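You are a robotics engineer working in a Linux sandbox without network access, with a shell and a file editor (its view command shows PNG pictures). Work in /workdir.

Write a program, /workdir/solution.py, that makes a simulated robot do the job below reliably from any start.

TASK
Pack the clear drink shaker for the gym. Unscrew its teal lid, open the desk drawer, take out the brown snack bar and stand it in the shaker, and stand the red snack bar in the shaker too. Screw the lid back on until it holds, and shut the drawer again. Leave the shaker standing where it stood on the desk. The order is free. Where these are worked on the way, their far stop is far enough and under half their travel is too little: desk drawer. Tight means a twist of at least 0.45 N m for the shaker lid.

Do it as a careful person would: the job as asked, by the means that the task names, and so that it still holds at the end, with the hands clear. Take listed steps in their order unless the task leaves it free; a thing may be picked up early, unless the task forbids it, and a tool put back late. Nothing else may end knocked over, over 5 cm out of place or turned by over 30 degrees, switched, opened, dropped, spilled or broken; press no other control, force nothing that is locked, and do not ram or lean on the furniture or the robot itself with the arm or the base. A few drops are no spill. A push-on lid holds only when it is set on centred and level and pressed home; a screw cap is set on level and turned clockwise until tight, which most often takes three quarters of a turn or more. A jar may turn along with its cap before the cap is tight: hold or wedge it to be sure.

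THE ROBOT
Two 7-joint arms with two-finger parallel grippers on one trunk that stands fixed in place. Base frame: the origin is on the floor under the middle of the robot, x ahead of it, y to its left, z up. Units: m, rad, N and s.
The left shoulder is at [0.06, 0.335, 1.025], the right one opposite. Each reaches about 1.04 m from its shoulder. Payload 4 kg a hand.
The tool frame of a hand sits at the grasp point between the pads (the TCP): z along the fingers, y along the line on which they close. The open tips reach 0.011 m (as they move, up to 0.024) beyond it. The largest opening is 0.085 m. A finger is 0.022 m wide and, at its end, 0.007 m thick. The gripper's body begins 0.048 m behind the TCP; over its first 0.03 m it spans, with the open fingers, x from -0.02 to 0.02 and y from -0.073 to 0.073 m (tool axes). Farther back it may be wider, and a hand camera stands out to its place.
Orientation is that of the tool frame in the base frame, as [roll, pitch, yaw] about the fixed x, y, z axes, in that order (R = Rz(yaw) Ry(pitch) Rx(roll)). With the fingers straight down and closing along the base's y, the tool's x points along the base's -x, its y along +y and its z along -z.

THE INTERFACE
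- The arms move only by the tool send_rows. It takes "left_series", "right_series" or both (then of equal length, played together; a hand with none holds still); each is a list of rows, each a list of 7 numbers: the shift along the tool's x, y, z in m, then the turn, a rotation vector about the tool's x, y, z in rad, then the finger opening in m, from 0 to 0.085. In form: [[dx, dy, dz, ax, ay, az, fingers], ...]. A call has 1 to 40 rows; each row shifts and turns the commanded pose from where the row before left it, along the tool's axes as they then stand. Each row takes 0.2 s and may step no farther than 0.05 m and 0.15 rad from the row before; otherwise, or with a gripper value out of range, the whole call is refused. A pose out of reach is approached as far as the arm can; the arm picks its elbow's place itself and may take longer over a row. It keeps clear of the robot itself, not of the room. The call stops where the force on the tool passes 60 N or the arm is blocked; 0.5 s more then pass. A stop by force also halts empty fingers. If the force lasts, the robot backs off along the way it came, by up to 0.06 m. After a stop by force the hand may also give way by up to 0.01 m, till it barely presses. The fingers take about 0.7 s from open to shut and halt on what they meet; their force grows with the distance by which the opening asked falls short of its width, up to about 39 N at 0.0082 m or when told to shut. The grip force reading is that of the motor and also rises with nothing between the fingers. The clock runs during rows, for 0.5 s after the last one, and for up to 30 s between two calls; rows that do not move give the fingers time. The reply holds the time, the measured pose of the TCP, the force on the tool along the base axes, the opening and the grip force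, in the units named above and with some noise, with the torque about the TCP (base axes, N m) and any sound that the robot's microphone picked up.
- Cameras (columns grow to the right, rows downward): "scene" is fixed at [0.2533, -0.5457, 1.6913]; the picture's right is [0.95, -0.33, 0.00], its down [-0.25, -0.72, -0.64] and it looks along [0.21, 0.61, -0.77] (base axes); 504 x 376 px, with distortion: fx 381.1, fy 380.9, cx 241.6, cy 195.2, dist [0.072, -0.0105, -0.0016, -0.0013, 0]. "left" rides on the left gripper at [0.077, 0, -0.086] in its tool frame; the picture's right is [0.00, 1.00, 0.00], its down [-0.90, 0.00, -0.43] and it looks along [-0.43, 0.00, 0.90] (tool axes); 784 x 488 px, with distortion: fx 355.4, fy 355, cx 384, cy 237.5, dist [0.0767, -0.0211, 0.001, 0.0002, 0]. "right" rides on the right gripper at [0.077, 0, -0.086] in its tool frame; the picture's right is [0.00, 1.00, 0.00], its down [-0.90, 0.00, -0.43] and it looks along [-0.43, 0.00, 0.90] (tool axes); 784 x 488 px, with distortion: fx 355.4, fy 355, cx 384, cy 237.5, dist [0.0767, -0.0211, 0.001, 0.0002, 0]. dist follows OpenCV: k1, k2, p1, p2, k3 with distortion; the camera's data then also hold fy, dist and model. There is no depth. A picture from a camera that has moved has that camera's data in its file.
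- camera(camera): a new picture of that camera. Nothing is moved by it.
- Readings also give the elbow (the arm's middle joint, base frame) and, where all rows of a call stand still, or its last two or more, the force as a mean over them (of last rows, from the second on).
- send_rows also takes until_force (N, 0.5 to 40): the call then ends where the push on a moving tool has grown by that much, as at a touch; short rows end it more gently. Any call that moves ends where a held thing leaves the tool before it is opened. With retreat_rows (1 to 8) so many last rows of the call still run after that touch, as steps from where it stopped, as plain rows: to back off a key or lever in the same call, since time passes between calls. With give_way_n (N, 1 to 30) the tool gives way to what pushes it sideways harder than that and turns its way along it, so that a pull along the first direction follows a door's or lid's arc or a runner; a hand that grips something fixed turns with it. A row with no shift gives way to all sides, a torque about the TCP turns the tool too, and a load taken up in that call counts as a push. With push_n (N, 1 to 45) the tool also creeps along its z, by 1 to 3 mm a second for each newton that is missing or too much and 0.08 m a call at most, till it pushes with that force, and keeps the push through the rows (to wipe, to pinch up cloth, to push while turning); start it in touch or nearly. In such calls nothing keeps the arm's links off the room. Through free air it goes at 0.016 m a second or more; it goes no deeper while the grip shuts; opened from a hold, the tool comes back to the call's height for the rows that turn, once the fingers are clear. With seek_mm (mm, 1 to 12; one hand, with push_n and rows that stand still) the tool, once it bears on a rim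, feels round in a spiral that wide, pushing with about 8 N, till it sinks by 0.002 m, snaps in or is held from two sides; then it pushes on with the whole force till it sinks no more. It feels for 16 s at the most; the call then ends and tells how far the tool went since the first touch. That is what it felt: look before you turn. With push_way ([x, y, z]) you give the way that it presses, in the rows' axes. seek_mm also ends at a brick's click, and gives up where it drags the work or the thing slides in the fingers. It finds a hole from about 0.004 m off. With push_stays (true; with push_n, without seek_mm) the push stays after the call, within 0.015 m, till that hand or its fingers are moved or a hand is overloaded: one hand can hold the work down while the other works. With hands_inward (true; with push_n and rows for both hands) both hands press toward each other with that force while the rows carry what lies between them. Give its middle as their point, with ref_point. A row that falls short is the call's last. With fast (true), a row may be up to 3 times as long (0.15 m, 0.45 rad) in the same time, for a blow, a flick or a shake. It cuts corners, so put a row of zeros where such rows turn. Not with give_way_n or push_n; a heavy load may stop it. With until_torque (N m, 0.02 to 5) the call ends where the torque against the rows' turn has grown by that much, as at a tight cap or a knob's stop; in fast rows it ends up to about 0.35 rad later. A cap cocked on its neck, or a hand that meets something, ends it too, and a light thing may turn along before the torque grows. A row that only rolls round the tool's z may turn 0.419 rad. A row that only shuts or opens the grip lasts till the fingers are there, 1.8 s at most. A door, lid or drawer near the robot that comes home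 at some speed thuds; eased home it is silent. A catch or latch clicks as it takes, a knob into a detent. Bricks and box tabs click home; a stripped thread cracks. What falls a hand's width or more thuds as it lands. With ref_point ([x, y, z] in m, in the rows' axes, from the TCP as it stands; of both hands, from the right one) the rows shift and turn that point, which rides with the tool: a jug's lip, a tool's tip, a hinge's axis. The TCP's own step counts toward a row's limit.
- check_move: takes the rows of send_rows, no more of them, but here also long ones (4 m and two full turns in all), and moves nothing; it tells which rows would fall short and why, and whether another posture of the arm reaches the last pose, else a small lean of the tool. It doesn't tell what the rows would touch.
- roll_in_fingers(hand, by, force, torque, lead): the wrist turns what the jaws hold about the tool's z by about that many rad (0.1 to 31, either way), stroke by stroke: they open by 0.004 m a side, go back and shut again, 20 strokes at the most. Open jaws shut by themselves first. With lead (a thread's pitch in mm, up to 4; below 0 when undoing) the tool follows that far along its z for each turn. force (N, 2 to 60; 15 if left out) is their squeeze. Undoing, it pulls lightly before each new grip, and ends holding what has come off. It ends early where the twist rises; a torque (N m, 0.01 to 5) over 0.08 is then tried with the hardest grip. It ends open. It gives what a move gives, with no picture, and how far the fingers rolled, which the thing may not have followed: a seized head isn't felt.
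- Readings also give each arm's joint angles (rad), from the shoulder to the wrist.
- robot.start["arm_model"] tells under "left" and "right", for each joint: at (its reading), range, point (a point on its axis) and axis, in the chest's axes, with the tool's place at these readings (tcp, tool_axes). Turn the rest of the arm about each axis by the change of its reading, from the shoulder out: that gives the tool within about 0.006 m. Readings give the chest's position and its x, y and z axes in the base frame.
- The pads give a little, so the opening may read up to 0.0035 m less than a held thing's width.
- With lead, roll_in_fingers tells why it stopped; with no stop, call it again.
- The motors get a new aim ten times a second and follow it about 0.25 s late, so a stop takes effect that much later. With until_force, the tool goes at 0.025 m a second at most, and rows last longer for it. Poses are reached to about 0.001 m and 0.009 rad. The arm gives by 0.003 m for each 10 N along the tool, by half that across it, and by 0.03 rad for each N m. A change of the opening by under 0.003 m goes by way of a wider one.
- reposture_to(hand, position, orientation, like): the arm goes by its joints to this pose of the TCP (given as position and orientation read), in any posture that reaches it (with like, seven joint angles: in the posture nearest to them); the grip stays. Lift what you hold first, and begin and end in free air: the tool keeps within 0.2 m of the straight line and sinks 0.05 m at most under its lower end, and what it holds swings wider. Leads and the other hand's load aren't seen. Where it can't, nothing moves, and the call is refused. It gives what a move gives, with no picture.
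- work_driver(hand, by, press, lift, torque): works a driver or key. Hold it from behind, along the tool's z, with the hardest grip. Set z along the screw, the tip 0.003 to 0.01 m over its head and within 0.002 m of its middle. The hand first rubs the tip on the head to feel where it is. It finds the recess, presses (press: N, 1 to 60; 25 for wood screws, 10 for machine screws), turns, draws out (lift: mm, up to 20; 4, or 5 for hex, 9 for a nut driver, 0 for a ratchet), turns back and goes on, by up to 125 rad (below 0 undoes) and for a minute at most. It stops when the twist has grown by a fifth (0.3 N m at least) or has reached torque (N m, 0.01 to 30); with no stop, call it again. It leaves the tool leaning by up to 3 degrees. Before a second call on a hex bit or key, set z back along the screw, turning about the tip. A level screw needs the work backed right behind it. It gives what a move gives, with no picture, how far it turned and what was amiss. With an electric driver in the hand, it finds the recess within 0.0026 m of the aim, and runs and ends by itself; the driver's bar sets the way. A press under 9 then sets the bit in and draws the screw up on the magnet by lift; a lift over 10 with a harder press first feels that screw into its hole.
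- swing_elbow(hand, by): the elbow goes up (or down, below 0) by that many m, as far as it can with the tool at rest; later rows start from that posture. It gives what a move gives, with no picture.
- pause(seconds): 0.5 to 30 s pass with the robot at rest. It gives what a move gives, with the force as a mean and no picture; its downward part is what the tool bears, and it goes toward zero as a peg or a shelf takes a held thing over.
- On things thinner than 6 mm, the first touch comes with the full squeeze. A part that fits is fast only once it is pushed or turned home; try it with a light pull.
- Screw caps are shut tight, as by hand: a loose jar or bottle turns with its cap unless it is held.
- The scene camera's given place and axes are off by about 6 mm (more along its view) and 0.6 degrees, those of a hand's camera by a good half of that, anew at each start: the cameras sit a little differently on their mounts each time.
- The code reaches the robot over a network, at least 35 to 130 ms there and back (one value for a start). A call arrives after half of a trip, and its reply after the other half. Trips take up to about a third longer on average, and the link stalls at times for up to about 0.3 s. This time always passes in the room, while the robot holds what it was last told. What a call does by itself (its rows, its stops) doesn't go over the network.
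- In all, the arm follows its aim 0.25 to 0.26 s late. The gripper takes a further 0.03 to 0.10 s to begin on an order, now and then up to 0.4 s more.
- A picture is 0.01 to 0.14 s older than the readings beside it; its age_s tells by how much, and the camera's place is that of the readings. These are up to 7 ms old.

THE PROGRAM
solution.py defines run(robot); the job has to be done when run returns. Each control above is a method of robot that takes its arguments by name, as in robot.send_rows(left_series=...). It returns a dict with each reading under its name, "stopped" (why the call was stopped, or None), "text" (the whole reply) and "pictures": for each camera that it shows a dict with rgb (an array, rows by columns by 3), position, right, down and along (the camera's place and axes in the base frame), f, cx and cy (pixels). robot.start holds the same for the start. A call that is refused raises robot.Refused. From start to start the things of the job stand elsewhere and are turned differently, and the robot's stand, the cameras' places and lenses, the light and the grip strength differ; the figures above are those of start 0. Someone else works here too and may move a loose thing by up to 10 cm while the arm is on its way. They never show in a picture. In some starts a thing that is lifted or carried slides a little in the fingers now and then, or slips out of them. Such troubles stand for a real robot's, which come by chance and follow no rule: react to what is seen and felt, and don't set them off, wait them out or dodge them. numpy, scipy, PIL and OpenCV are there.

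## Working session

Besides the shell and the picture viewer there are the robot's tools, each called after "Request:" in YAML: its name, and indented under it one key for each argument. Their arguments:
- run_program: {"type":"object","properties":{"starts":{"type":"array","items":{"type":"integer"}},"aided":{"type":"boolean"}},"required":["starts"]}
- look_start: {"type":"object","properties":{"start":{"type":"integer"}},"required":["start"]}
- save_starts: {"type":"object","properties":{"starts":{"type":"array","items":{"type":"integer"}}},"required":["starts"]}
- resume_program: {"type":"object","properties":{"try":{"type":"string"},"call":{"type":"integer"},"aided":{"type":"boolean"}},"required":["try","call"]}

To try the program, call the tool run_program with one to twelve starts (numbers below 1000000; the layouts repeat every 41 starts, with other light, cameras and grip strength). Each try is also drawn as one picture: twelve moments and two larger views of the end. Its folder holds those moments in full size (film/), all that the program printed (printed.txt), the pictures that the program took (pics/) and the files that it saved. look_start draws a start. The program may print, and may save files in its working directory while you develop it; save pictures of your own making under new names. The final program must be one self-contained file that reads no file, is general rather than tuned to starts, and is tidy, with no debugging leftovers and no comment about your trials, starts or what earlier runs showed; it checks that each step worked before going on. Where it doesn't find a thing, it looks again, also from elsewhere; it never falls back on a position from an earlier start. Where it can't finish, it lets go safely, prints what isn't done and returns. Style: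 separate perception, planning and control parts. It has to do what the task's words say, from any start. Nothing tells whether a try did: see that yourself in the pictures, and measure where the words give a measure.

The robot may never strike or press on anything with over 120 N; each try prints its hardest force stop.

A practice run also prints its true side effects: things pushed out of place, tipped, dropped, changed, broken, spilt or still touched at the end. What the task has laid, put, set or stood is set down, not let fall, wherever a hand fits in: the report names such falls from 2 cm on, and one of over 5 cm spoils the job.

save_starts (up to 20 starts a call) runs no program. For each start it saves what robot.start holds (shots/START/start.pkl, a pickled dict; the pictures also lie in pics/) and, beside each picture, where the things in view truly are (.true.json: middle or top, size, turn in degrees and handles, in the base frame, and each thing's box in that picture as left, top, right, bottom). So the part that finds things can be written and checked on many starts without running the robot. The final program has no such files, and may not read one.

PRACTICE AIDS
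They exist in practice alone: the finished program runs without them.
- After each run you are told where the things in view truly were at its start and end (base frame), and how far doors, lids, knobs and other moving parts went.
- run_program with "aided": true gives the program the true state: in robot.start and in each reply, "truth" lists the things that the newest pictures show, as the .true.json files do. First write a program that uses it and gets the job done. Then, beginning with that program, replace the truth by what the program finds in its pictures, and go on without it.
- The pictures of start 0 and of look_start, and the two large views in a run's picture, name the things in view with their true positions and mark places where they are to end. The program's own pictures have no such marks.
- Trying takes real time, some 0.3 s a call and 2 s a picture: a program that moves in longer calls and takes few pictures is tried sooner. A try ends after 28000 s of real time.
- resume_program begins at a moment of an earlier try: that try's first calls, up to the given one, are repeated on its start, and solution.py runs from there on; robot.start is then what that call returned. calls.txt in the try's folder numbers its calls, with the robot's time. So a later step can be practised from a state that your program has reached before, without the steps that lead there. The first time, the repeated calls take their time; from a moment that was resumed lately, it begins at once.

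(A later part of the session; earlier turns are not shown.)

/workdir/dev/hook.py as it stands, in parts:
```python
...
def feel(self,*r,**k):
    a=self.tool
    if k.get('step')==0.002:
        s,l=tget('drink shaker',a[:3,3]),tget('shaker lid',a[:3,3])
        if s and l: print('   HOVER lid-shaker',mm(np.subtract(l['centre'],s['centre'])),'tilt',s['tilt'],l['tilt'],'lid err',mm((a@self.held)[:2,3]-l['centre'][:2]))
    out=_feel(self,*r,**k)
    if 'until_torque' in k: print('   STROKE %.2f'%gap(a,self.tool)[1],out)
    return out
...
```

```bash
cd /workdir && dev/sm 026 140; grep -hE "HOVER|STROKE" runs/026*/log.txt | tr '\n' ' ' | sed 's/  */ /g; s/HOVER lid-shaker/\n/g; s/STROKE//g'
```

```text
## 026_start26
157    SLID r shaker (-42.3 -0.1 3.7) tilt 58 pack/present F [ 0.5  0.4 -1.3] [ 0.  -0.9 -0.4]
162   see shaker_in_fingers present/watch_shaker (3.6 -9.9 -6.3) ERR [0.97 0.29] False
Trouble: the shaker has shifted in the fingers.
165   see shaker_in_fingers return_shaker/watch_shaker (-2.7 -2.4 -6.5) ERR [1.   0.33] False
176    SLID l red bar (-1.8 -0.8 0.8) tilt 26 let_go/put_down F [-0.3  0.1 -0.6] [0.  0.1 0.3]
189    MOVED snack bar (11.0 -49.0 0.0) since 188 l send_rows take_bar/close_in hand at 0.11
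190    MOVED snack bar (1.0 -5.0 0.0) since 189 l camera take_bar/close_in hand at 0.12
191    MOVED snack bar (1.0 -4.0 0.0) since 190 l send_rows pack/take_bar hand at 0.17
   !! from right [-0.49  0.26 -0.18  1.4  -1.16  0.65 -1.36] to [-0.25  0.5  -0.45  1.25 -1.76 -0.2  -1.03] other 0.301 room 0.062 z [1.32 1
388 !! put_lid_on/present reposture_to was refused: it found no way there; nothing moved | 
   !! from right [ 0.18  0.46  0.27  1.26 -1.05  0.1  -2.02] to [ 0.01  0.73 -0.71  1.1  -2.36 -1.04 -0.71] other 0.062 room 0.055 z [1.3  1
390 !! put_lid_on/present reposture_to was refused: it found no way there; nothing moved | 
Trouble: reposture_to was refused: it found no way there; nothing moved.
438    SLID r lid (-2.1 0.6 -4.8) tilt 4 put_lid_on/present F [-0.3  0.1  0.3] [-0.4  0.  -1.4]
Trouble: the lid sat askew on the neck.
   !! from right [-0.52  0.27 -0.2   1.39 -1.16  0.66 -1.35] to [-0.27  0.5  -0.47  1.25 -1.76 -0.19 -1.03] other 0.302 room 0.062 z [1.32 1
526 !! put_lid_on/present reposture_to was refused: it found no way there; nothing moved | 
   !! from right [ 0.16  0.46  0.28  1.25 -1.06  0.13 -2.03] to [ 0.    0.72 -0.71  1.11 -2.36 -1.03 -0.71] other 0.060 room 0.055 z [1.3  1
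528 !! put_lid_on/present reposture_to was refused: it found no way there; nothing moved | 
Trouble: reposture_to was refused: it found no way there; nothing moved.
All done.
## 026_start27
   cpu 6 s pack/take_bar
193   see find_bar take_bar/close_in (-6.5 1.3 0.5) 1 deg ERR [2.63 1.57] 
All done.
## 026_start28
62    SLID l shaker (-2.9 -0.2 -0.6) tilt 2 uncap/present F [-0.1 -0.3 -0.6] [0.1 0.2 0.2]
310    SLID l shaker (-3.9 -0.4 -0.1) tilt 3 put_lid_on/present F [-0.4 -0.8 -1.3] [-0.3 -0.4 -0.4]
Trouble: the lid does not find the neck.
All done.
## 026_start29
   cpu 6 s pack/take_bar
191   see find_bar take_bar/close_in (-2.6 -5.4 0.5) -3 deg ERR [2.26 1.36] 
193   see find_bar take_bar/close_in (-9.3 -9.4 0.5) -2 deg ERR [2.3  1.29] 
   cpu 7 s pack/take_bar
203   see find_bar take_bar/close_in (0.9 10.7 0.5) -1 deg ERR [2.4  1.36] 
205   see find_bar take_bar/close_in (1.5 9.6 0.5) 1 deg ERR [2.41 1.3 ] 
All done.
## 026_start30
78    SLID r lid (-2.6 0.0 -4.5) tilt 2 uncap/let_go F [ 0.7 -0.5  1. ] [-0.1 -0.2 -1.3]
154    SLID r red bar (0.3 1.8 4.9) tilt 147 pack/present F [-0.5  0.5  0.4] [ 0.3  0.3 -1.6]
   cpu 8 s take_bar/drag_bar
   cpu 8 s take_bar/drag_bar
Trouble: no hand reaches the brown bar.
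Trouble: no hand reaches the brown bar.
Trouble: no hand reaches the brown bar.
Trouble: no hand reaches the brown bar.
Trouble: no hand reaches the brown bar.
Trouble: the lid does not find the neck.
296    SLID l lid (0.1 0.0 -8.6) tilt 34 let_go F [ 0.3  0.3 -0.6] [-0.2  0.8 -1.2]
Trouble: the right hand fell short of its goal.
340   see shaker_in_fingers present/watch_shaker (-0.6 -2.9 -8.0) ERR [1.   0.36] False
Trouble: the shaker has shifted in the fingers.
344   see shaker_in_fingers return_shaker/watch_shaker (-1.1 -3.8 -10.1) ERR [1.   0.37] False
Not done: pack the brown bar.
## 026_start31
All done.
## 026_start32
99    SLID l lid (-0.7 -0.5 -3.9) tilt 2 let_go/put_down F [-0.4  0.6 -0.2] [ 0.  -0.1 -0.2]
138    SLID l red bar (0.0 -1.0 2.8) tilt 10 pack F [-0.4  0.6  0.2] [ 0.  -0.9  0.1]
199 !! lift_bar/withdraw the brown bar left the right hand | 
Trouble: the brown bar left the right hand.
Trouble: the right arm was stopped on its way.
259    SLID l brown bar (-0.6 1.2 2.5) tilt 32 pack/present F [ 0.2 -0.4 -0.2] [ 0.3  0.6 -1.2]
265    SLID l brown bar (-0.8 0.4 5.3) tilt 30 pack F [-0.9  0.4 -1.1] [-0.2 -0.1 -1.2]
   !! from left [-0.62  0.25 -0.22  1.43 -1.17  0.68 -1.33] to [-0.45  0.46 -0.5   1.33 -1.79 -0.15 -0.97] other 0.266 room 0.064 z [1.31 1.
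311 !! put_lid_on/present reposture_to was refused: it found no way there; nothing moved | 
   !! from left [-0.09  0.41  0.09  1.35 -1.14  0.09 -1.82] to [-0.28  0.67 -0.76  1.23 -2.4  -0.96 -0.61] other 0.067 room 0.056 z [1.28 1.
313 !! put_lid_on/present reposture_to was refused: it found no way there; nothing moved | 
All done.
## 026_start33
60    SLID l shaker (-5.9 -0.5 -0.8) tilt 0 uncap/present F [ 0.  -0.1 -0.6] [ 0.1 -0.4 -0.3]
93   see shaker_in_fingers return_shaker/watch_shaker (6.3 -0.3 7.2) ERR [0.87 0.3 ] False
95   see shaker_in_fingers return_shaker/watch_shaker (7.1 -0.8 8.0) ERR [0.81 0.29] False
97   see shaker_in_fingers return_shaker/watch_shaker (6.8 -0.3 7.0) ERR [0.9 0.3] False
118    MOVED snack bar (-4.0 -6.0 0.0) since 117 r send_rows take_bar/close_in hand at 0.09
119    MOVED snack bar (-6.0 -11.0 0.0) since 118 r camera take_bar/close_in hand at 0.09
119   see find_bar take_bar/close_in (3.3 13.0 0.5) -0 deg ERR [3.2 1.9] 
120    MOVED snack bar (-41.0 -69.0 0.0) since 119 r send_rows take_bar/close_in hand at 0.12
   !! from right [ 0.25  0.93  0.02  1.07  0.92  0.23 -0.93] to [ 0.18  0.81 -0.    1.3   1.53 -0.39 -1.04] other 0.550 room 0.053 z [0.98 1
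138 !! hand_over/meet reposture_to was refused: it found no way there; nothing moved | 
Trouble: reposture_to was refused: it found no way there; nothing moved.
199    SLID r red bar (4.6 1.6 -0.1) tilt 56 pack F [-0.1 -0.1 -1.2] [0.4 0.2 0.2]
Trouble: no hand reaches the brown bar.
   cpu 11 s drawer_views/view_from
Trouble: no hand reaches the brown bar.
   cpu 10 s drawer_views/view_from
Trouble: no hand reaches the brown bar.
   cpu 9 s drawer_views/view_from
Trouble: no hand reaches the brown bar.
   cpu 11 s drawer_views/view_from
Trouble: no hand reaches the brown bar.
   cpu 14 s put_lid_on/take_lid
   !! from right [-0.38  0.36 -0.35  1.32 -1.28  0.35 -1.34] to [-0.16  0.55 -0.52  1.2  -1.81 -0.37 -1.09] other 0.253 room 0.060 z [1.35 1
290 !! put_lid_on/present reposture_to was refused: it found no way there; nothing moved | 
   !! from right [ 0.54  0.56  0.75  1.24 -1.01  0.25 -2.42] to [ 0.04  0.73 -0.7   1.08 -2.3  -1.09 -0.85] other 0.066 room 0.055 z [1.27 1
292 !! put_lid_on/present reposture_to was refused: it found no way there; nothing moved | 
Trouble: reposture_to was refused: it found no way there; nothing moved.
   !! from right [ 0.98 -0.28  1.47  1.57 -0.22  1.36 -1.99] to [ 0.67  0.32  1.05  1.45 -0.56  0.98 -2.25] other 0.502 room 0.070 z [1.18 1
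308 !! let_go/put_down reposture_to was refused: it found no way there; nothing moved | 
   !! from right [ 2.31 -0.33  2.14  1.45  0.35  0.91 -2.9 ] to [ 0.36  0.92  0.63  1.33 -0.91  0.61 -2.51] other 0.415 room 0.054 z [1.15 1
310 !! let_go/put_down reposture_to was refused: it found no way there; nothing moved | 
Trouble: reposture_to was refused: it found no way there; nothing moved.
   !! from right [ 2.31 -0.33  2.14  1.45  0.35  0.91 -2.9 ] to [ 1.66  0.09  1.64  1.41 -0.07  0.81 -2.77] other 0.527 room 0.071 z [1.15 1
311 !! let_go/put_down reposture_to was refused: it found no way there; nothing moved | 
   !! from right [ 2.13  0.    1.99  1.42  0.14  0.8  -2.91] to [ 1.01  0.5   1.13  1.37 -0.49  0.71 -2.64] other 0.411 room 0.061 z [1.31 1
313 !! let_go/put_down reposture_to was refused: it found no way there; nothing moved | 
Trouble: reposture_to was refused: it found no way there; nothing moved.
Trouble: the lid is not to be seen.
347    SLID r lid (1.6 0.1 -5.2) tilt 9 cap/put_lid_on F [-0.3 -0.3  0.4] [-0.6 -0.8  0.6]
361    SLID l shaker (-6.7 0.3 0.1) tilt 3 put_lid_on/present F [-0.7 -0.2 -1.2] [-1.1 -0.3  0.4]
   !! from right [-0.35  0.37 -0.25  1.4  -1.36  0.38 -1.34] to [-0.15  0.55 -0.48  1.23 -1.82 -0.36 -1.1 ] other 0.240 room 0.060 z [1.29 1
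364 !! put_lid_on/present reposture_to was refused: it found no way there; nothing moved | 
   !! from right [ 0.53  0.57  0.76  1.27 -1.06  0.26 -2.38] to [ 0.05  0.74 -0.7   1.07 -2.3  -1.11 -0.85] other 0.066 room 0.055 z [1.24 1
366 !! put_lid_on/present reposture_to was refused: it found no way there; nothing moved | 
Trouble: reposture_to was refused: it found no way there; nothing moved.
398    SLID r lid (1.5 0.4 -4.4) tilt 5 put_lid_on/take_shaker F [-0.4  0.3 -0.7] [ 0.5 -0.1 -0.2]
   !! from right [-0.39  0.34 -0.26  1.41 -1.28  0.44 -1.35] to [-0.17  0.54 -0.49  1.24 -1.79 -0.34 -1.1 ] other 0.250 room 0.060 z [1.29 1
413 !! put_lid_on/present reposture_to was refused: it found no way there; nothing moved | 
   !! from right [ 0.48  0.53  0.65  1.27 -0.96  0.2  -2.4 ] to [ 0.05  0.74 -0.7   1.07 -2.31 -1.11 -0.85] other 0.066 room 0.055 z [1.25 1
415 !! put_lid_on/present reposture_to was refused: it found no way there; nothing moved | 
Trouble: reposture_to was refused: it found no way there; nothing moved.
458    SLID l shaker (-5.8 -0.2 -0.8) tilt 2 put_lid_on/present F [-0.1  0.7 -1.3] [-1.  -0.4  1. ]
   !! from right [-0.39  0.3  -0.29  1.36 -1.35  0.32 -1.23] to [-0.17  0.52 -0.49  1.22 -1.82 -0.38 -1.05] other 0.266 room 0.061 z [1.37 1
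461 !! put_lid_on/present reposture_to was refused: it found no way there; nothing moved | 
   !! from right [ 0.57  0.55  0.83  1.25 -1.    0.26 -2.4 ] to [ 0.05  0.74 -0.7   1.09 -2.3  -1.09 -0.86] other 0.064 room 0.055 z [1.27 1
463 !! put_lid_on/present reposture_to was refused: it found no way there; nothing moved | 
Trouble: reposture_to was refused: it found no way there; nothing moved.
   !! from right [ 0.99 -0.28  1.48  1.56 -0.22  1.36 -1.99] to [ 0.67  0.32  1.05  1.45 -0.57  0.98 -2.25] other 0.502 room 0.070 z [1.18 1
477 !! let_go/put_down reposture_to was refused: it found no way there; nothing moved | 
   !! from right [ 2.32 -0.33  2.15  1.45  0.35  0.9  -2.91] to [ 0.36  0.92  0.63  1.34 -0.91  0.6  -2.51] other 0.414 room 0.054 z [1.15 1
479 !! let_go/put_down reposture_to was refused: it found no way there; nothing moved | 
Trouble: reposture_to was refused: it found no way there; nothing moved.
   !! from right [ 2.32 -0.33  2.15  1.45  0.35  0.9  -2.91] to [ 1.66  0.09  1.64  1.41 -0.07  0.8  -2.77] other 0.526 room 0.071 z [1.15 1
480 !! let_go/put_down reposture_to was refused: it found no way there; nothing moved | 
   !! from right [ 2.16 -0.02  2.    1.41  0.17  0.8  -2.94] to [ 1.01  0.5   1.14  1.38 -0.49  0.7  -2.64] other 0.410 room 0.061 z [1.31 1
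482 !! let_go/put_down reposture_to was refused: it found no way there; nothing moved | 
Trouble: reposture_to was refused: it found no way there; nothing moved.
   !! from right [ 0.99 -0.29  1.48  1.56 -0.22  1.36 -2.  ] to [ 0.67  0.31  1.05  1.45 -0.56  0.98 -2.25] other 0.502 room 0.070 z [1.18 1
514 !! let_go/put_down reposture_to was refused: it found no way there; nothing moved | 
   !! from right [ 2.3  -0.32  2.14  1.45  0.34  0.91 -2.89] to [ 0.36  0.92  0.63  1.34 -0.91  0.6  -2.51] other 0.414 room 0.054 z [1.16 1
516 !! let_go/put_down reposture_to was refused: it found no way there; nothing moved | 
Trouble: reposture_to was refused: it found no way there; nothing moved.
   !! from right [ 2.3  -0.32  2.14  1.45  0.34  0.91 -2.89] to [ 1.66  0.09  1.63  1.41 -0.08  0.8  -2.77] other 0.526 room 0.071 z [1.16 1
517 !! let_go/put_down reposture_to was refused: it found no way there; nothing moved | 
   !! from right [ 2.15 -0.02  1.99  1.41  0.16  0.81 -2.94] to [ 1.01  0.51  1.13  1.37 -0.5   0.7  -2.64] other 0.411 room 0.061 z [1.31 1
519 !! let_go/put_down reposture_to was refused: it found no way there; nothing moved | 
Trouble: reposture_to was refused: it found no way there; nothing moved.
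   !! from right [ 2.15 -0.02  1.99  1.41  0.16  0.81 -2.94] to [ 1.26  0.45  1.31  1.37 -0.37  0.71 -2.73] other 0.398 room 0.063 z [1.31 1
520 !! let_go/put_down reposture_to was refused: it found no way there; nothing moved | 
Trouble: reposture_to was refused: it found no way there; nothing moved.
   !! from right [ 2.15 -0.02  1.99  1.41  0.16  0.81 -2.94] to [ 1.26  0.45  1.31  1.37 -0.37  0.71 -2.73] other 0.398 room 0.063 z [1.31 1
521 !! let_go/put_down reposture_to was refused: it found no way there; nothing moved | 
Trouble: reposture_to was refused: it found no way there; nothing moved.
   !! from right [ 2.15 -0.02  1.99  1.41  0.16  0.81 -2.94] to [ 1.26  0.45  1.31  1.37 -0.37  0.71 -2.73] other 0.398 room 0.063 z [1.31 1
522 !! let_go/put_down reposture_to was refused: it found no way there; nothing moved | 
Trouble: reposture_to was refused: it found no way there; nothing moved.
   !! from right [ 2.15 -0.02  1.99  1.41  0.16  0.81 -2.94] to [ 1.26  0.45  1.31  1.37 -0.37  0.71 -2.73] other 0.398 room 0.063 z [1.31 1
523 !! let_go/put_down reposture_to was refused: it found no way there; nothing moved | 
Trouble: reposture_to was refused: it found no way there; nothing moved.
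   !! from right [ 2.15 -0.02  1.99  1.41  0.16  0.81 -2.94] to [ 1.26  0.45  1.31  1.37 -0.37  0.71 -2.73] other 0.398 room 0.063 z [1.31 1
524 !! let_go/put_down reposture_to was refused: it found no way there; nothing moved | 
Trouble: reposture_to was refused: it found no way there; nothing moved.
   !! from right [ 2.15 -0.02  1.99  1.41  0.16  0.81 -2.94] to [ 1.26  0.45  1.31  1.37 -0.37  0.71 -2.73] other 0.398 room 0.063 z [1.31 1
525 !! let_go/put_down reposture_to was refused: it found no way there; nothing moved | 
Trouble: reposture_to was refused: it found no way there; nothing moved.
   !! from right [ 2.15 -0.02  1.99  1.41  0.16  0.81 -2.94] to [ 1.26  0.45  1.31  1.37 -0.37  0.71 -2.73] other 0.398 room 0.063 z [1.31 1
526 !! let_go/put_down reposture_to was refused: it found no way there; nothing moved | 
Trouble: reposture_to was refused: it found no way there; nothing moved.
   !! from right [ 2.15 -0.02  1.99  1.41  0.16  0.81 -2.94] to [ 1.26  0.45  1.31  1.37 -0.37  0.71 -2.73] other 0.398 room 0.063 z [1.31 1
527 !! let_go/put_down reposture_to was refused: it found no way there; nothing moved | 
Trouble: reposture_to was refused: it found no way there; nothing moved.
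   !! from right [ 2.15 -0.02  1.99  1.41  0.16  0.81 -2.94] to [ 1.26  0.45  1.31  1.37 -0.37  0.71 -2.73] other 0.398 room 0.063 z [1.31 1
528 !! let_go/put_down reposture_to was refused: it found no way there; nothing moved | 
Trouble: reposture_to was refused: it found no way there; nothing moved.
   !! from right [ 2.15 -0.02  1.99  1.41  0.16  0.81 -2.94] to [ 1.26  0.45  1.31  1.37 -0.37  0.71 -2.73] other 0.398 room 0.063 z [1.31 1
529 !! let_go/put_down reposture_to was refused: it found no way there; nothing moved | 
Trouble: reposture_to was refused: it found no way there; nothing moved.
   !! from right [ 2.15 -0.02  1.99  1.41  0.16  0.81 -2.94] to [ 1.26  0.45  1.31  1.37 -0.37  0.71 -2.73] other 0.398 room 0.063 z [1.31 1
530 !! let_go/put_down reposture_to was refused: it found no way there; nothing moved | 
Trouble: reposture_to was refused: it found no way there; nothing moved.
   !! from right [ 2.15 -0.02  1.99  1.41  0.16  0.81 -2.94] to [ 1.26  0.45  1.31  1.37 -0.37  0.71 -2.73] other 0.398 room 0.063 z [1.31 1
531 !! let_go/put_down reposture_to was refused: it found no way there; nothing moved | 
Trouble: reposture_to was refused: it found no way there; nothing moved.
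   !! from right [ 2.15 -0.02  1.99  1.41  0.16  0.81 -2.94] to [ 1.26  0.45  1.31  1.37 -0.37  0.71 -2.73] other 0.398 room 0.063 z [1.31 1
532 !! let_go/put_down reposture_to was refused: it found no way there; nothing moved | 
Trouble: reposture_to was refused: it found no way there; nothing moved.
Not done: pack the brown bar, screw the lid on, clear the hands.
 
 (-1.0 0.0 108.0) tilt 0 4 lid err (0.3 0.4) 
 (0.0 -1.0 108.0) tilt 1 4 lid err (-0.2 0.8) 
 (1.0 -3.0 109.0) tilt 1 4 lid err (-0.6 0.4) 
 (5.0 1.0 108.0) tilt 1 5 lid err (-0.0 0.4) 
 (-3.0 -4.0 107.0) tilt 0 0 lid err (2.0 2.6)  2.30 False  2.14 True 
 (0.0 1.0 106.0) tilt 0 0 lid err (0.0 -0.6)  2.30 False  2.14 True 
 (-1.0 7.0 106.0) tilt 3 3 lid err (0.7 -1.3) 
 (-4.0 7.0 107.0) tilt 3 3 lid err (0.0 -0.9) 
 (-2.0 2.0 108.0) tilt 3 2 lid err (0.3 -0.5) 
 (-2.0 10.0 107.0) tilt 3 4 lid err (0.7 -1.4) 
 (-1.0 1.0 107.0) tilt 0 0 lid err (0.7 -1.1)  2.30 False  2.13 True 
 (0.0 -2.0 106.0) tilt 0 0 lid err (0.1 1.9) 
 (0.0 -3.0 106.0) tilt 1 1 lid err (-0.7 1.7) 
 (2.0 -2.0 107.0) tilt 1 2 lid err (-0.7 1.1) 
 (2.0 -4.0 107.0) tilt 2 2 lid err (-0.8 1.2)  2.31 False  2.13 True 
 (1.0 0.0 106.0) tilt 0 2 lid err (-0.4 0.8) 
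 (-3.0 1.0 105.0) tilt 0 0 lid err (-0.3 0.0) 
 (2.0 1.0 106.0) tilt 1 2 lid err (-0.5 -0.1) 
 (2.0 6.0 104.0) tilt 2 4 lid err (-0.2 -0.0) 
 (1.0 3.0 106.0) tilt 0 1 lid err (0.3 -2.5) 
 (-3.0 2.0 105.0) tilt 1 0 lid err (0.1 -1.5)  2.30 False  2.14 True 
 (0.0 0.0 106.0) tilt 0 0 lid err (-0.5 -0.1)  2.30 False  2.14 True 
 (-1.0 0.0 107.0) tilt 0 0 lid err (1.1 0.4)  2.29 False  2.14 True 
```

```bash
cd /workdir && wc -l src/*.py dev/hook.py && cat src/a_head.py && cat src/c_plan.py
```

```text
   140 src/a_head.py
   530 src/b_see.py
   406 src/c_plan.py
   167 src/d_ctrl.py
   880 src/e_job.py
   108 dev/hook.py
  2231 total
"""Pack two snack bars into a screw-top shaker with a two-armed robot.

Parts: geometry helpers, perception (pictures to places), planning (places to
arm postures and paths), control (paths to robot calls) and the job itself.
"""
import itertools

import cv2
import numpy as np
from scipy.spatial.transform import Rotation

HANDS = ("left", "right")
UP = np.array([0.0, 0.0, 1.0])
deg = np.radians

# The gripper (m).
WIDE = 0.085
CAMERA_PLACE, CAMERA_PITCH = (0.077, 0.0, -0.086), -0.445
PLATE = ((-0.12, -0.462, 0.69), (0.165, 0.462, 0.745))

# The things of the job (m).
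SHAKER_RADIUS = 0.041
SHAKER_SHOULDER = 0.131
SHAKER_RIM = 0.168
SHAKER_WAIST = 0.075
LID_RADIUS = 0.0378
LID_HEIGHT = 0.020
LID_TOP = 0.171
RING_RADIUS, RING_THICK, RING_HEIGHT = 0.0375, 0.0016, 0.1472
BAR_LENGTH, BAR_WIDTH, BAR_THICK = 0.125, 0.034, 0.021
BAR_FIN = 0.018

# The desk, in its own frame: origin on the floor under the middle of the shut
# drawer, x into the desk, y to the left (m).
DESK_TOP = 0.780
DESK_EDGE = -0.148
DESK_LIP = (-0.174, 0.728)
HANDLE = np.array([-0.179, -0.244, 0.660])
DRAWER_TRAVEL = 0.30
DRAWER_FLOOR = 0.646
DRAWER_RIM = 0.726
DRAWER_HALF = 0.30
DRAWER_FRONT = -0.157
DRAWER_BACK = 0.23
DRAWER_WALL = 0.025
LAMP = np.array([0.25, -0.51])
LAPTOP = np.array([(x, y, 0.795) for x, y in ((0.204, 0.013), (0.204, -0.324), (0.42, -0.324), (0.42, 0.013))])
DESK_OUTLINE = np.array([(x, y, DESK_TOP) for x, y in (
    (-0.161, 0.385), (-0.147, -0.464), (-0.113, -0.552), (-0.039, -0.652), (0.05, -0.684), (0.12, -0.688),
    (0.22, -0.676), (0.314, -0.624), (0.38, -0.532), (0.411, -0.399), (0.407, 0.32), (0.359, 0.456), (0.278, 0.56),
    (0.171, 0.603), (0.047, 0.599), (-0.048, 0.55), (-0.12, 0.46))])
FRONT_SLANT = deg(0.9)


class Trouble(Exception):
    """A step could not be done."""


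# ================================================================ geometry

def unit(v):
    v = np.asarray(v, float)
    return v / np.linalg.norm(v, axis=-1, keepdims=True)


def turn(vector):
    return Rotation.from_rotvec(vector).as_matrix()


def turn_of(matrix):
    return Rotation.from_matrix(matrix).as_rotvec()


def pose(position=(0, 0, 0), axes=None):
    frame = np.eye(4)
    frame[:3, 3] = position
    if axes is not None:
        frame[:3, :3] = axes
    return frame


def spin(x=0.0, y=0.0, z=0.0):
    return pose(axes=turn([x, y, z]))


def inverse(frame):
    return np.linalg.inv(frame)


def carry(frame, points):
    """Points given in a frame, in that frame's parent."""
    return np.asarray(points, float) @ frame[:3, :3].T + frame[:3, 3]


def shifted(frame, by):
    """The frame moved along the base axes."""
    return pose(frame[:3, 3] + by, frame[:3, :3])


def backed(frame, distance):
    """A tool pose drawn back along the fingers."""
    return frame @ pose([0, 0, -distance])


def heading(vector):
    return float(np.arctan2(vector[1], vector[0]))


def level(angle):
    return np.array([np.cos(angle), np.sin(angle), 0.0])


def wrap(angle, period=2 * np.pi):
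    return (angle + period / 2) % period - period / 2


def aim(azimuth, tilt, roll=0.0):
    """Tool axes with the fingers tilted from straight down toward an azimuth; at roll 0 the camera is on top."""
    z = np.sin(tilt) * level(azimuth) - np.cos(tilt) * UP
    y = level(azimuth - np.pi / 2)
    return np.column_stack([np.cross(y, z), y, z]) @ turn([0, 0, roll])


def gap(a, b):
    """Distance and angle between two frames."""
    return np.linalg.norm(a[:3, 3] - b[:3, 3]), np.linalg.norm(turn_of(a[:3, :3].T @ b[:3, :3]))


def blend(a, b, share):
    """The frames that lie a share of the way from a to b; also for stacks of frames."""
    swing = turn_of(np.swapaxes(a[..., :3, :3], -1, -2) @ b[..., :3, :3])
    out = a + share * (b - a)
    out[..., :3, :3] = a[..., :3, :3] @ turn(share * swing)
    return out


def ring(radius, z=0.0, count=48):
    angle = np.linspace(0, 2 * np.pi, count, endpoint=False)
    return np.column_stack([radius * np.cos(angle), radius * np.sin(angle), np.full(count, z)])


# ================================================================ planning

class Chain:
    """Kinematics of one arm, for many postures at once."""

    def __init__(self, model, chest):
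        self.limits = np.array(model["range"])
        self.zero = np.array(model["at"])
        self.points = np.array(model["point"]) + chest
        self.axes = unit(model["axis"])
        self.cross = np.array([np.cross(np.eye(3), axis) for axis in self.axes])
        self.tool = pose(np.array(model["tcp"]) + chest, turn(turn_of(np.array(model["tool_axes"]).T)))
        tool, points, axes = (a[0] for a in self.frames(np.zeros((1, 7))))
        self.signs = np.sign(axes[np.arange(7), [2, 1, 2, 1, 2, 1, 2]])
        self.upright = tool[:3, :3]
        self.shoulder = np.array([*points[0, :2], points[1, 2]])
        self.upper, self.fore, self.hand = np.diff([*points[[1, 3, 5], 2], tool[2, 3]])

    def frames(self, q):
        """Tool frames, joint points and joint axes."""
        n = len(q)
        rot, shift = np.tile(np.eye(3), (n, 1, 1)), np.zeros((n, 3))
        points, axes = np.empty((n, 7, 3)), np.empty((n, 7, 3))
        for i, k in enumerate(self.cross):
            points[:, i] = rot @ self.points[i] + shift
            axes[:, i] = rot @ self.axes[i]
            angle = (q[:, i] - self.zero[i])[:, None, None]
            rot = rot @ (np.eye(3) + np.sin(angle) * k + (1 - np.cos(angle)) * (k @ k))
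            shift = points[:, i] - rot @ self.points[i]
        tool = np.tile(np.eye(4), (n, 1, 1))
        tool[:, :3, :3], tool[:, :3, 3] = rot, shift
        return tool @ self.tool, points, axes

    def track(self, goals, q, rounds=3):
        """The nearest postures that reach the goals, and which of them do."""
        for i in range(rounds + 1):
            tool, points, axes = self.frames(q)
            twist = np.cross(tool[:, :3, :3], goals[:, :3, :3], axis=1).sum(2) / 2
            error = np.hstack([goals[:, :3, 3] - tool[:, :3, 3], 0.3 * twist])
            if i == rounds:
                return q, np.linalg.norm(error, axis=1) < 0.002
            rows = np.concatenate([np.cross(axes, tool[:, None, :3, 3] - points), 0.3 * axes], axis=2)
            normal = np.swapaxes(rows, 1, 2) @ rows + 1e-4 * np.eye(6)
            step = (rows @ np.linalg.solve(normal, error[..., None]))[..., 0]
            step /= np.maximum(1.0, np.abs(step).max(1, keepdims=True) / 0.3)
            q = np.clip(q + step, self.limits[:, 0], self.limits[:, 1])

    def postures(self, goals, swivels=(0.0, 0.5, -0.5, 1.0, -1.0)):
        """Postures with the elbow on the upper side for each goal, and the goal's index for each posture."""
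        line = goals[:, :3, 3] - self.hand * goals[:, :3, 2] - self.shoulder
        span = np.linalg.norm(line, axis=1)
        index = np.flatnonzero((span < self.upper + self.fore - 0.004) & (span > 0.25))
        if not len(index):
            return np.empty((0, 7)), index
        swivel = np.tile(swivels, len(index))[:, None]
        index = np.repeat(index, len(swivels))
        line, span = line[index], span[index, None]
        along = line / span
        side = unit(np.cross(UP, along) + 1e-9)
        out = np.cos(swivel) * np.cross(along, side) + np.sin(swivel) * side
        part = (span ** 2 + self.upper ** 2 - self.fore ** 2) / (2 * span)
        elbow = part * along + np.sqrt(self.upper ** 2 - part ** 2) * out
        a, b = unit(elbow), unit(line - elbow)
        hinge = unit(np.cross(a, b))
        inner = np.stack([np.cross(hinge, a), hinge, a], axis=2)
        outer = np.stack([np.cross(hinge, b), hinge, b], axis=1) @ goals[index, :3, :3] @ self.upright.T
        bend = np.arccos((a * b).sum(1))
        q = np.vstack([np.column_stack([self._zyz(inner, s), bend, self._zyz(outer, t)])
                       for s in (1, -1) for t in (1, -1)]) * self.signs
        index = np.tile(index, 4)
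        keep = (self.slack(q) > 0.05).all(1)
        q, reached = self.track(goals[index[keep]], q[keep], 4)
        return q[reached], index[keep][reached]

    @staticmethod
    def _zyz(m, sign):
        return np.column_stack([np.arctan2(sign * m[:, 1, 2], sign * m[:, 0, 2]),
                                sign * np.arccos(np.clip(m[:, 2, 2], -1, 1)),
                                np.arctan2(sign * m[:, 2, 1], -sign * m[:, 2, 0])])

    def slack(self, q):
        return np.minimum(q - self.limits[:, 0], self.limits[:, 1] - q)

    def strain(self, q):
        """Grows near the joints' ends and near a straight elbow or wrist."""
        near_end = np.clip(1 - self.slack(q) / [0.6, 0.4, 0.6, 0.5, 0.6, 0.4, 0.6], 0, None)
        return 3 * (near_end ** 2).sum(1) + 0.6 * np.clip(1 - np.abs(q[:, 5]) / 0.35, 0, None)


# Balls (x, y, z, radius) that cover the hand, in the tool frame.
HAND_BALLS = np.array([
    [0, 0, -0.075, 0.036], [0, 0.048, -0.065, 0.026], [0, -0.048, -0.065, 0.026], [0, 0, -0.115, 0.042],
    [0, 0, -0.16, 0.046], [0, 0, -0.21, 0.046], [0, 0, -0.26, 0.046], [0, 0, -0.31, 0.055],
    [0.083, 0, -0.102, 0.028], [0.062, 0.022, -0.17, 0.034], [0.062, -0.022, -0.17, 0.034], [-0.05, 0, -0.11, 0.022]])


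def finger_balls(opening):
    return np.array([[0, side * (opening / 2 + out), z, radius] for side in (1, -1)
                     for out, z, radius in ((0.003, 0.004, 0.010), (0.012, -0.028, 0.016))])


def shaker_balls():
    return np.array([[0, 0, z, SHAKER_RADIUS] for z in (0.035, 0.068, 0.102, 0.135)])


def lid_balls():
    return np.column_stack([ring(0.027, LID_HEIGHT / 2, 6), np.full(6, 0.012)])


def bar_balls():
    return np.array([[x, 0, 0, 0.015] for x in np.linspace(-0.048, 0.048, 5)])


def placed(frame, balls):
    return np.column_stack([carry(frame, balls[:, :3]), balls[:, 3]])


def arm_balls(chain, q, extra):
    """Centres (postures by balls by 3) and radii of the balls that cover an arm with its fingers and load."""
    tool, points, _ = chain.frames(q)
    own = np.vstack([HAND_BALLS, extra])
    centres = [np.einsum("nij,kj->nki", tool[:, :3, :3], own[:, :3]) + tool[:, None, :3, 3]]
    for first, second, shares in ((1, 3, (0.42, 0.56, 0.7, 0.85, 1.0)), (3, 5, (0.2, 0.4, 0.6, 0.8))):
        centres.append(np.stack([points[:, first] + s * (points[:, second] - points[:, first]) for s in shares], 1))
    return np.concatenate(centres, 1), np.concatenate([own[:, 3], np.full(9, 0.052)])


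def box_distance(points, low, high):
    beyond = np.maximum(np.subtract(low, points), np.subtract(points, high))
    return np.linalg.norm(np.maximum(beyond, 0), axis=-1) + np.minimum(beyond.max(-1), 0)


def post_distance(points, middle, radius, bottom, top):
    radial = np.linalg.norm(points[..., :2] - middle, axis=-1)
    return box_distance(np.stack([radial, points[..., 2]], -1), (-9, bottom), (radius, top))


class Room:
    """What the arms keep clear of: the robot's stand, the desk with all on it, and the drawer."""

    def __init__(self):
        self.desk = None
        self.pulled = 0.0
        self.things = {}
        self.decoys = []
        self.surveyed = False

    def distance(self, points, ignore=()):
        found = [box_distance(points, *PLATE),
                 post_distance(points, (-0.05, 0), 0.04, 0, 2.0), post_distance(points, (0, 0), 0.1, 0, 0.7),
                 post_distance(points, (0.06, 0.33), 0.055, 0.7, 1.07), post_distance(points, (0.06, -0.33), 0.055, 0.7, 1.07),
                 points[..., 0] + 0.22, 0.92 - np.abs(points[..., 1])]
        if self.desk is None:
            found.append(points[..., 2] - 1.0)
        else:
            p = carry(inverse(self.desk), points)
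            front = DRAWER_FRONT - (0.0 if "drawer" in ignore else self.pulled)
            outer, top = DRAWER_HALF + DRAWER_WALL, DESK_TOP if self.surveyed else DESK_TOP + LID_TOP
            case = np.minimum(box_distance(p, (DRAWER_FRONT, -0.6, 0), (0.45, 0.5, 0.75)),
                              box_distance(p, (front, -outer, 0.62), (0, outer, DRAWER_RIM)))
            hollow = box_distance(p, (front + DRAWER_WALL, -DRAWER_HALF, DRAWER_FLOOR), (0.1, DRAWER_HALF, 2))
            found += [np.maximum(case, -hollow),
                      box_distance(p, (DESK_EDGE - 0.004, -0.73, DESK_LIP[1]), (0.45, 0.62, top)),
                      box_distance(p, (DESK_LIP[0], -0.73, DESK_LIP[1]), (0.45, 0.62, 0.745)),
                      box_distance(p, (0.21, -0.34, 0.75), (0.45, 0.05, 0.81)), 0.40 - p[..., 0],
                      post_distance(p, LAMP, 0.13, 0.75, 1.2), post_distance(p, LAMP, 0.24, 1.17, 1.55)]
        for name, balls in self.things.items():
            if name not in ignore:
                found.append(ball_distance(points, balls))
        return np.min(found, axis=0)


def ball_distance(points, balls):
    square = (points ** 2).sum(-1)[..., None] + (balls[:, :3] ** 2).sum(-1) - 2 * points @ balls[:, :3].T
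    return (np.sqrt(np.maximum(square, 0)) - balls[:, 3]).min(-1)


# A joint move cannot end with the fingers pointing up by more than this.
FINGER_RISE = 0.04


class Planner:
    """Finds postures and paths for one arm in the room."""

    def __init__(self, chain, room):
        self.chain, self.room = chain, room
        self.random = np.random.default_rng(0)

    def clearance(self, q, extra, other=None, ignore=()):
        centres, radii = arm_balls(self.chain, q, extra)
        distance = self.room.distance(centres, ignore)
        if other is not None:
            distance = np.minimum(distance, ball_distance(centres, other))
        return (distance - radii).min(1)

    def follow(self, routes, q, extra, other=None, ignore=(), margin=0.004):
        """Cost (infinite where it fails) and end posture of following straight legs through each route's poses."""
        q, worst = q.copy(), np.zeros(len(q))
        alive = np.arange(len(q))
        for leg in range(max(1, routes.shape[1] - 1)):
            a, b = routes[:, leg], routes[:, min(leg + 1, routes.shape[1] - 1)]
            if not len(alive):
                break
            length = np.linalg.norm((b - a)[alive, :3, 3], axis=1).max()
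            angle = np.linalg.norm(turn_of(np.swapaxes(a[alive, :3, :3], 1, 2) @ b[alive, :3, :3]), axis=1).max()
            count = int(np.ceil(max(length / 0.035, angle / 0.2)))
            for share in np.linspace(0, 1, count + 1)[min(leg, 1):]:
                if not len(alive):
                    break
                q[alive], reached = self.chain.track(blend(a[alive], b[alive], share), q[alive])
                free = self.clearance(q[alive], extra, other, ignore)
                cost = self.chain.strain(q[alive]) + 1.5 * np.clip(1 - free / 0.04, 0, None) ** 2
                worst[alive] = np.maximum(worst[alive], cost)
                alive = alive[reached & (free > margin) & (self.chain.slack(q[alive]) > 0.08).all(1)]
        cost = np.full(len(q), np.inf)
        cost[alive] = worst[alive]
        return cost, q

    def rank(self, routes, prices, near, extra, other=None, ignore=(), margin=0.004):
        """For each route the cost, first posture and last posture of the best way to follow it."""
        routes = np.asarray(routes)
        q, index = self.chain.postures(routes[:, 0])
        q, index = (values[routes[index, 0, 2, 2] < FINGER_RISE] for values in (q, index))
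        best = np.full(len(routes), np.inf)
        first, last = np.zeros((len(routes), 7)), np.zeros((len(routes), 7))
        if len(q):
            cost, end = self.follow(routes[index], q, extra, other, ignore, margin)
            _, points, _ = self.chain.frames(q)
            cost += np.asarray(prices)[index] + 0.05 * np.abs(q - near).sum(1) + 1.5 * (1.45 - points[:, 3, 2])
            for k in np.argsort(-cost):
                best[index[k]], first[index[k]], last[index[k]] = cost[k], q[k], end[k]
        return best, first, last

    def transit(self, start, goal, extra, other, ignore=()):
        """Postures to pass through, by joint moves, from start to goal; None where no clear way is found."""
        ends = np.array([start, goal])
        end_tools = self.chain.frames(ends)[0]
        end_tips = end_tools[:, :3, 3]
        end_room = self.clearance(ends, extra, other, ignore)

        def clear(a, b):
            """Which joint moves keep their distance; near the two ends less distance will do."""
            share = np.linspace(0, 1, 2 + int(np.abs(b - a).max() / 0.07))[1:, None]
            q = (a[:, None] * (1 - share) + b[:, None] * share).reshape(-1, 7)
            tools = self.chain.frames(q)[0]
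            tips = tools[:, :3, 3]
            away = np.linalg.norm(tips[:, None] - end_tips, axis=2)
            wanted = np.minimum(0.04, (end_room - 0.003 + 0.15 * away).min(1))
            good = self.clearance(q, extra, other, ignore) > wanted
            good &= tips[:, 2] > min(end_tips[:, 2].min(), 0.9) - 0.02
            good &= tools[:, 2, 2] < max(FINGER_RISE, end_tools[:, 2, 2].max() + 0.01)
            return good.reshape(len(a), -1).all(1)

        def nearest(nodes, q):
            return np.linalg.norm(q[:, None] - nodes, axis=2).argmin(1)

        if clear(ends[:1], ends[1:])[0]:
            return [goal]
        trees = [[[start]], [[goal]]]
        for attempt in range(50):
            grown, far = trees[attempt % 2], trees[1 - attempt % 2]
            nodes, far_nodes = (np.array([way[-1] for way in tree]) for tree in (grown, far))
            wish = start + self.random.random((40, 1)) * (goal - start)
            wish += (0.35 + 0.02 * attempt) * self.random.standard_normal((40, 7))
            wish = np.clip(wish, self.chain.limits[:, 0] + 0.15, self.chain.limits[:, 1] - 0.15)
            parent = nearest(nodes, wish)
            step = wish - nodes[parent]
            new = nodes[parent] + unit(step) * self.random.uniform(0.2, 0.8, (40, 1))
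            good = clear(nodes[parent], new) & (self.chain.slack(new) > 0.1).all(1)
            if not good.any():
                continue
            ways = [grown[p] + [q] for p, q in zip(parent[good], new[good])]
            grown += ways
            partner = nearest(far_nodes, new[good])
            joined = [way + far[p][::-1] for way, p, ok in zip(ways, partner, clear(new[good], far_nodes[partner])) if ok]
            if joined:
                way = np.array(min(joined, key=lambda w: np.linalg.norm(np.diff(w, axis=0), axis=1).sum()))
                way, kept = way[::-1] if attempt % 2 else way, []
                while len(way) > 1:
                    direct = clear(np.tile(way[0], (len(way) - 1, 1)), way[1:])
                    way = way[1 + np.flatnonzero(direct).max(initial=0):]
                    kept.append(way[0])
                return kept
        return None


def tip_reach(opening):
    """How far the fingertips stand beyond the TCP."""
    return 0.024 - 0.013 * (opening / WIDE) ** 2.2


def drawer_reach(desk):
    """How far the drawer can come out before its front nears the robot's plate."""
    outer = DRAWER_HALF + DRAWER_WALL
    for pulled in np.arange(0.0, DRAWER_TRAVEL + 0.001, 0.002):
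        front = [(DRAWER_FRONT - pulled, y, 0.72) for y in np.linspace(-outer, outer, 80)]
        front += [HANDLE + (-pulled - 0.006, y, 0.04) for y in (-0.055, 0.055)]
        if box_distance(carry(desk, front), *PLATE).min() < 0.008:
            return pulled
    return DRAWER_TRAVEL


def handle_routes(desk, pulled, goal):
    """Ways to take the drawer by its handle and slide it, with their prices."""
    routes, prices = [], []
    for tilt, lean, roll in itertools.product(deg([52, 60, 70, 80]), deg([0, 15, -15, 30, -30]), deg([90, -90])):
        grip = desk @ pose(HANDLE - [pulled, 0, 0], aim(0, tilt, roll)) @ spin(y=lean) @ pose([0, 0, -0.015])
        end = shifted(grip, (pulled - goal) * desk[:3, 0])
        routes.append([shifted(grip, -0.05 * desk[:3, 0]), grip, end, backed(end, 0.025)])
        prices.append(abs(lean) + abs(tilt - deg(70)))
    return routes, prices


def panel_routes(desk, pulled, goal):
    """Ways to take the drawer by the top of its front panel and slide it, with their prices."""
    routes, prices = [], []
    for side, lean, roll in itertools.product((-0.22, -0.1, 0.05, 0.2), deg([0, 25, -25, 45, -45]), deg([90, -90])):
        place = [DRAWER_FRONT + DRAWER_WALL / 2 - pulled, side, DRAWER_RIM]
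        grip = desk @ pose(place, aim(0, 0, roll)) @ spin(y=lean)
        end = shifted(grip, (pulled - goal) * desk[:3, 0])
        routes.append([shifted(grip, 0.06 * UP), grip, end, shifted(end, 0.06 * UP)])
        prices.append(abs(lean))
    return routes, prices


def viewpoints(target, azimuths, slopes, distances):
    """Tool poses from which the hand's camera looks down at a point."""
    camera = inverse(pose(CAMERA_PLACE) @ spin(y=CAMERA_PITCH))
    return [[backed(pose(target, aim(azimuth, np.pi / 2 - slope, roll)), distance) @ camera]
            for azimuth, slope, distance, roll in itertools.product(azimuths, slopes, distances, (0, np.pi))]


def over_desk(desk, point):
    """How far a point lies outside the desk's front edge."""
    return max(0.0, DESK_EDGE + 0.05 - carry(inverse(desk), point)[0])


def shaker_grip(shaker, azimuth):
    return pose(shaker[:3, 3] + SHAKER_WAIST * UP, aim(azimuth, deg(87))) @ pose([0, 0, -0.001])


def work_poses(side, tips):
    """Tool poses at which the hand on one side can hold the shaker for the other, its mouth tipped toward that one."""
    return [pose([x, y, 0.90], aim(-side * azimuth, deg(87))) @ spin(z=side * tip)
            for x, y, azimuth, tip in itertools.product((0.5, 0.58, 0.66, 0.74), (-0.14, 0, 0.14, 0.28),
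                                                        deg([15, 40, 65]), tips)]


def lid_grip(lid, azimuth, tilt=0.0, roll=0.0):
    """A grip across the lid, whose frame is at the middle of its lower edge."""
    axes = aim(azimuth, tilt, roll)
    height = 0.005 + tip_reach(2 * LID_RADIUS) * np.cos(tilt) + 0.011 * np.sin(tilt)
    return lid @ pose([0, 0, height] - 0.004 * np.sin(tilt) * level(azimuth), axes)


def bar_grip(bar, surface, tilt, along, roll, skew):
    """A grip across the width of a lying bar, whose x points to the end that stays free."""
    axes = aim(heading(bar[:3, 0]) + skew, tilt, roll)
    place = carry(bar, [along, 0, 0]) - 0.014 * axes[:, 2]
    place[2] = surface + 0.003 + tip_reach(BAR_WIDTH) * np.cos(tilt) + 0.011 * abs(np.sin(tilt))
    return pose(place, axes)


def bar_grips(bar, surface, skews):
    """Grips across a lying bar: for each the bar's frame, the tool's pose and a price."""
    return [(bar @ spin(z=end), bar_grip(bar @ spin(z=end), surface, tilt, along, roll, skew),
             0.4 * abs(tilt) + 10 * abs(along + 0.026) + 3 * abs(skew))
            for end, tilt, along, roll, skew in itertools.product(
                (0, np.pi), deg([-15, 0, 15, 30, 42, 52, 60, 67]), (-0.012, -0.024, -0.034), (0, np.pi), deg(skews))]


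def fingertip_at(point, axes):
    """The tool pose at which the lowest edge of the shut fingertips is at a point."""
    return pose(point - tip_reach(0) * axes[:, 2] + 0.011 * np.sign(axes[2, 0].round(3)) * axes[:, 0], axes)


def drag_routes(bar, surface, way):
    """Ways to set the shut fingertips on a bar and draw it along, with their prices."""
    routes, prices = [], []
    for along, slant, tilt, roll, length in itertools.product(
            (-0.036, 0.0, 0.036), deg([0, 25, -25, 50, -50]), deg([30, 45, 55, 62, 68]), (0, np.pi), (0.03, 0.06)):
        touch = fingertip_at([*carry(bar, [along, 0, 0])[:2], surface + BAR_THICK], aim(heading(-way) + slant, tilt, roll))
        above, end = shifted(touch, 0.006 * UP), shifted(touch, length * way)
        routes.append([backed(above, 0.1), above, touch, end, shifted(backed(end, 0.05), 0.005 * UP)])
        prices.append(0.3 * tilt + 0.3 * abs(slant) - 10 * length)
    return routes, prices


def fin_grip(overlap):
    """In a bar's frame: the tool pointing at its free end, closing on its thickness, the tips so far over it."""
    return pose([BAR_LENGTH / 2 + tip_reach(0) - overlap, 0, 0], np.array([[0, 0, -1], [1, 0, 0], [0, -1, 0]]))


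def slide_in(shaker, height, flip):
    """Tool poses that bring a bar held by its fin into the tipped shaker, its foot so high over the axis."""
    axis = shaker[:3, 2]
    upper = unit(UP - axis[2] * axis)
    reach = BAR_LENGTH - BAR_FIN + tip_reach(0)
    route = []
    for depth, foot, hand in ((-0.025, height, height), (0.06, height, height), (reach + 0.011, height - 0.006, 0.0)):
        tip = carry(shaker, [0, 0, SHAKER_RIM - depth]) + foot * upper
        z = unit(-reach * axis + (foot - hand) * upper)
        x = unit(np.cross(flip * upper, z))
        route.append(pose(tip - reach * z, np.column_stack([x, np.cross(z, x), z])))
    return route
```

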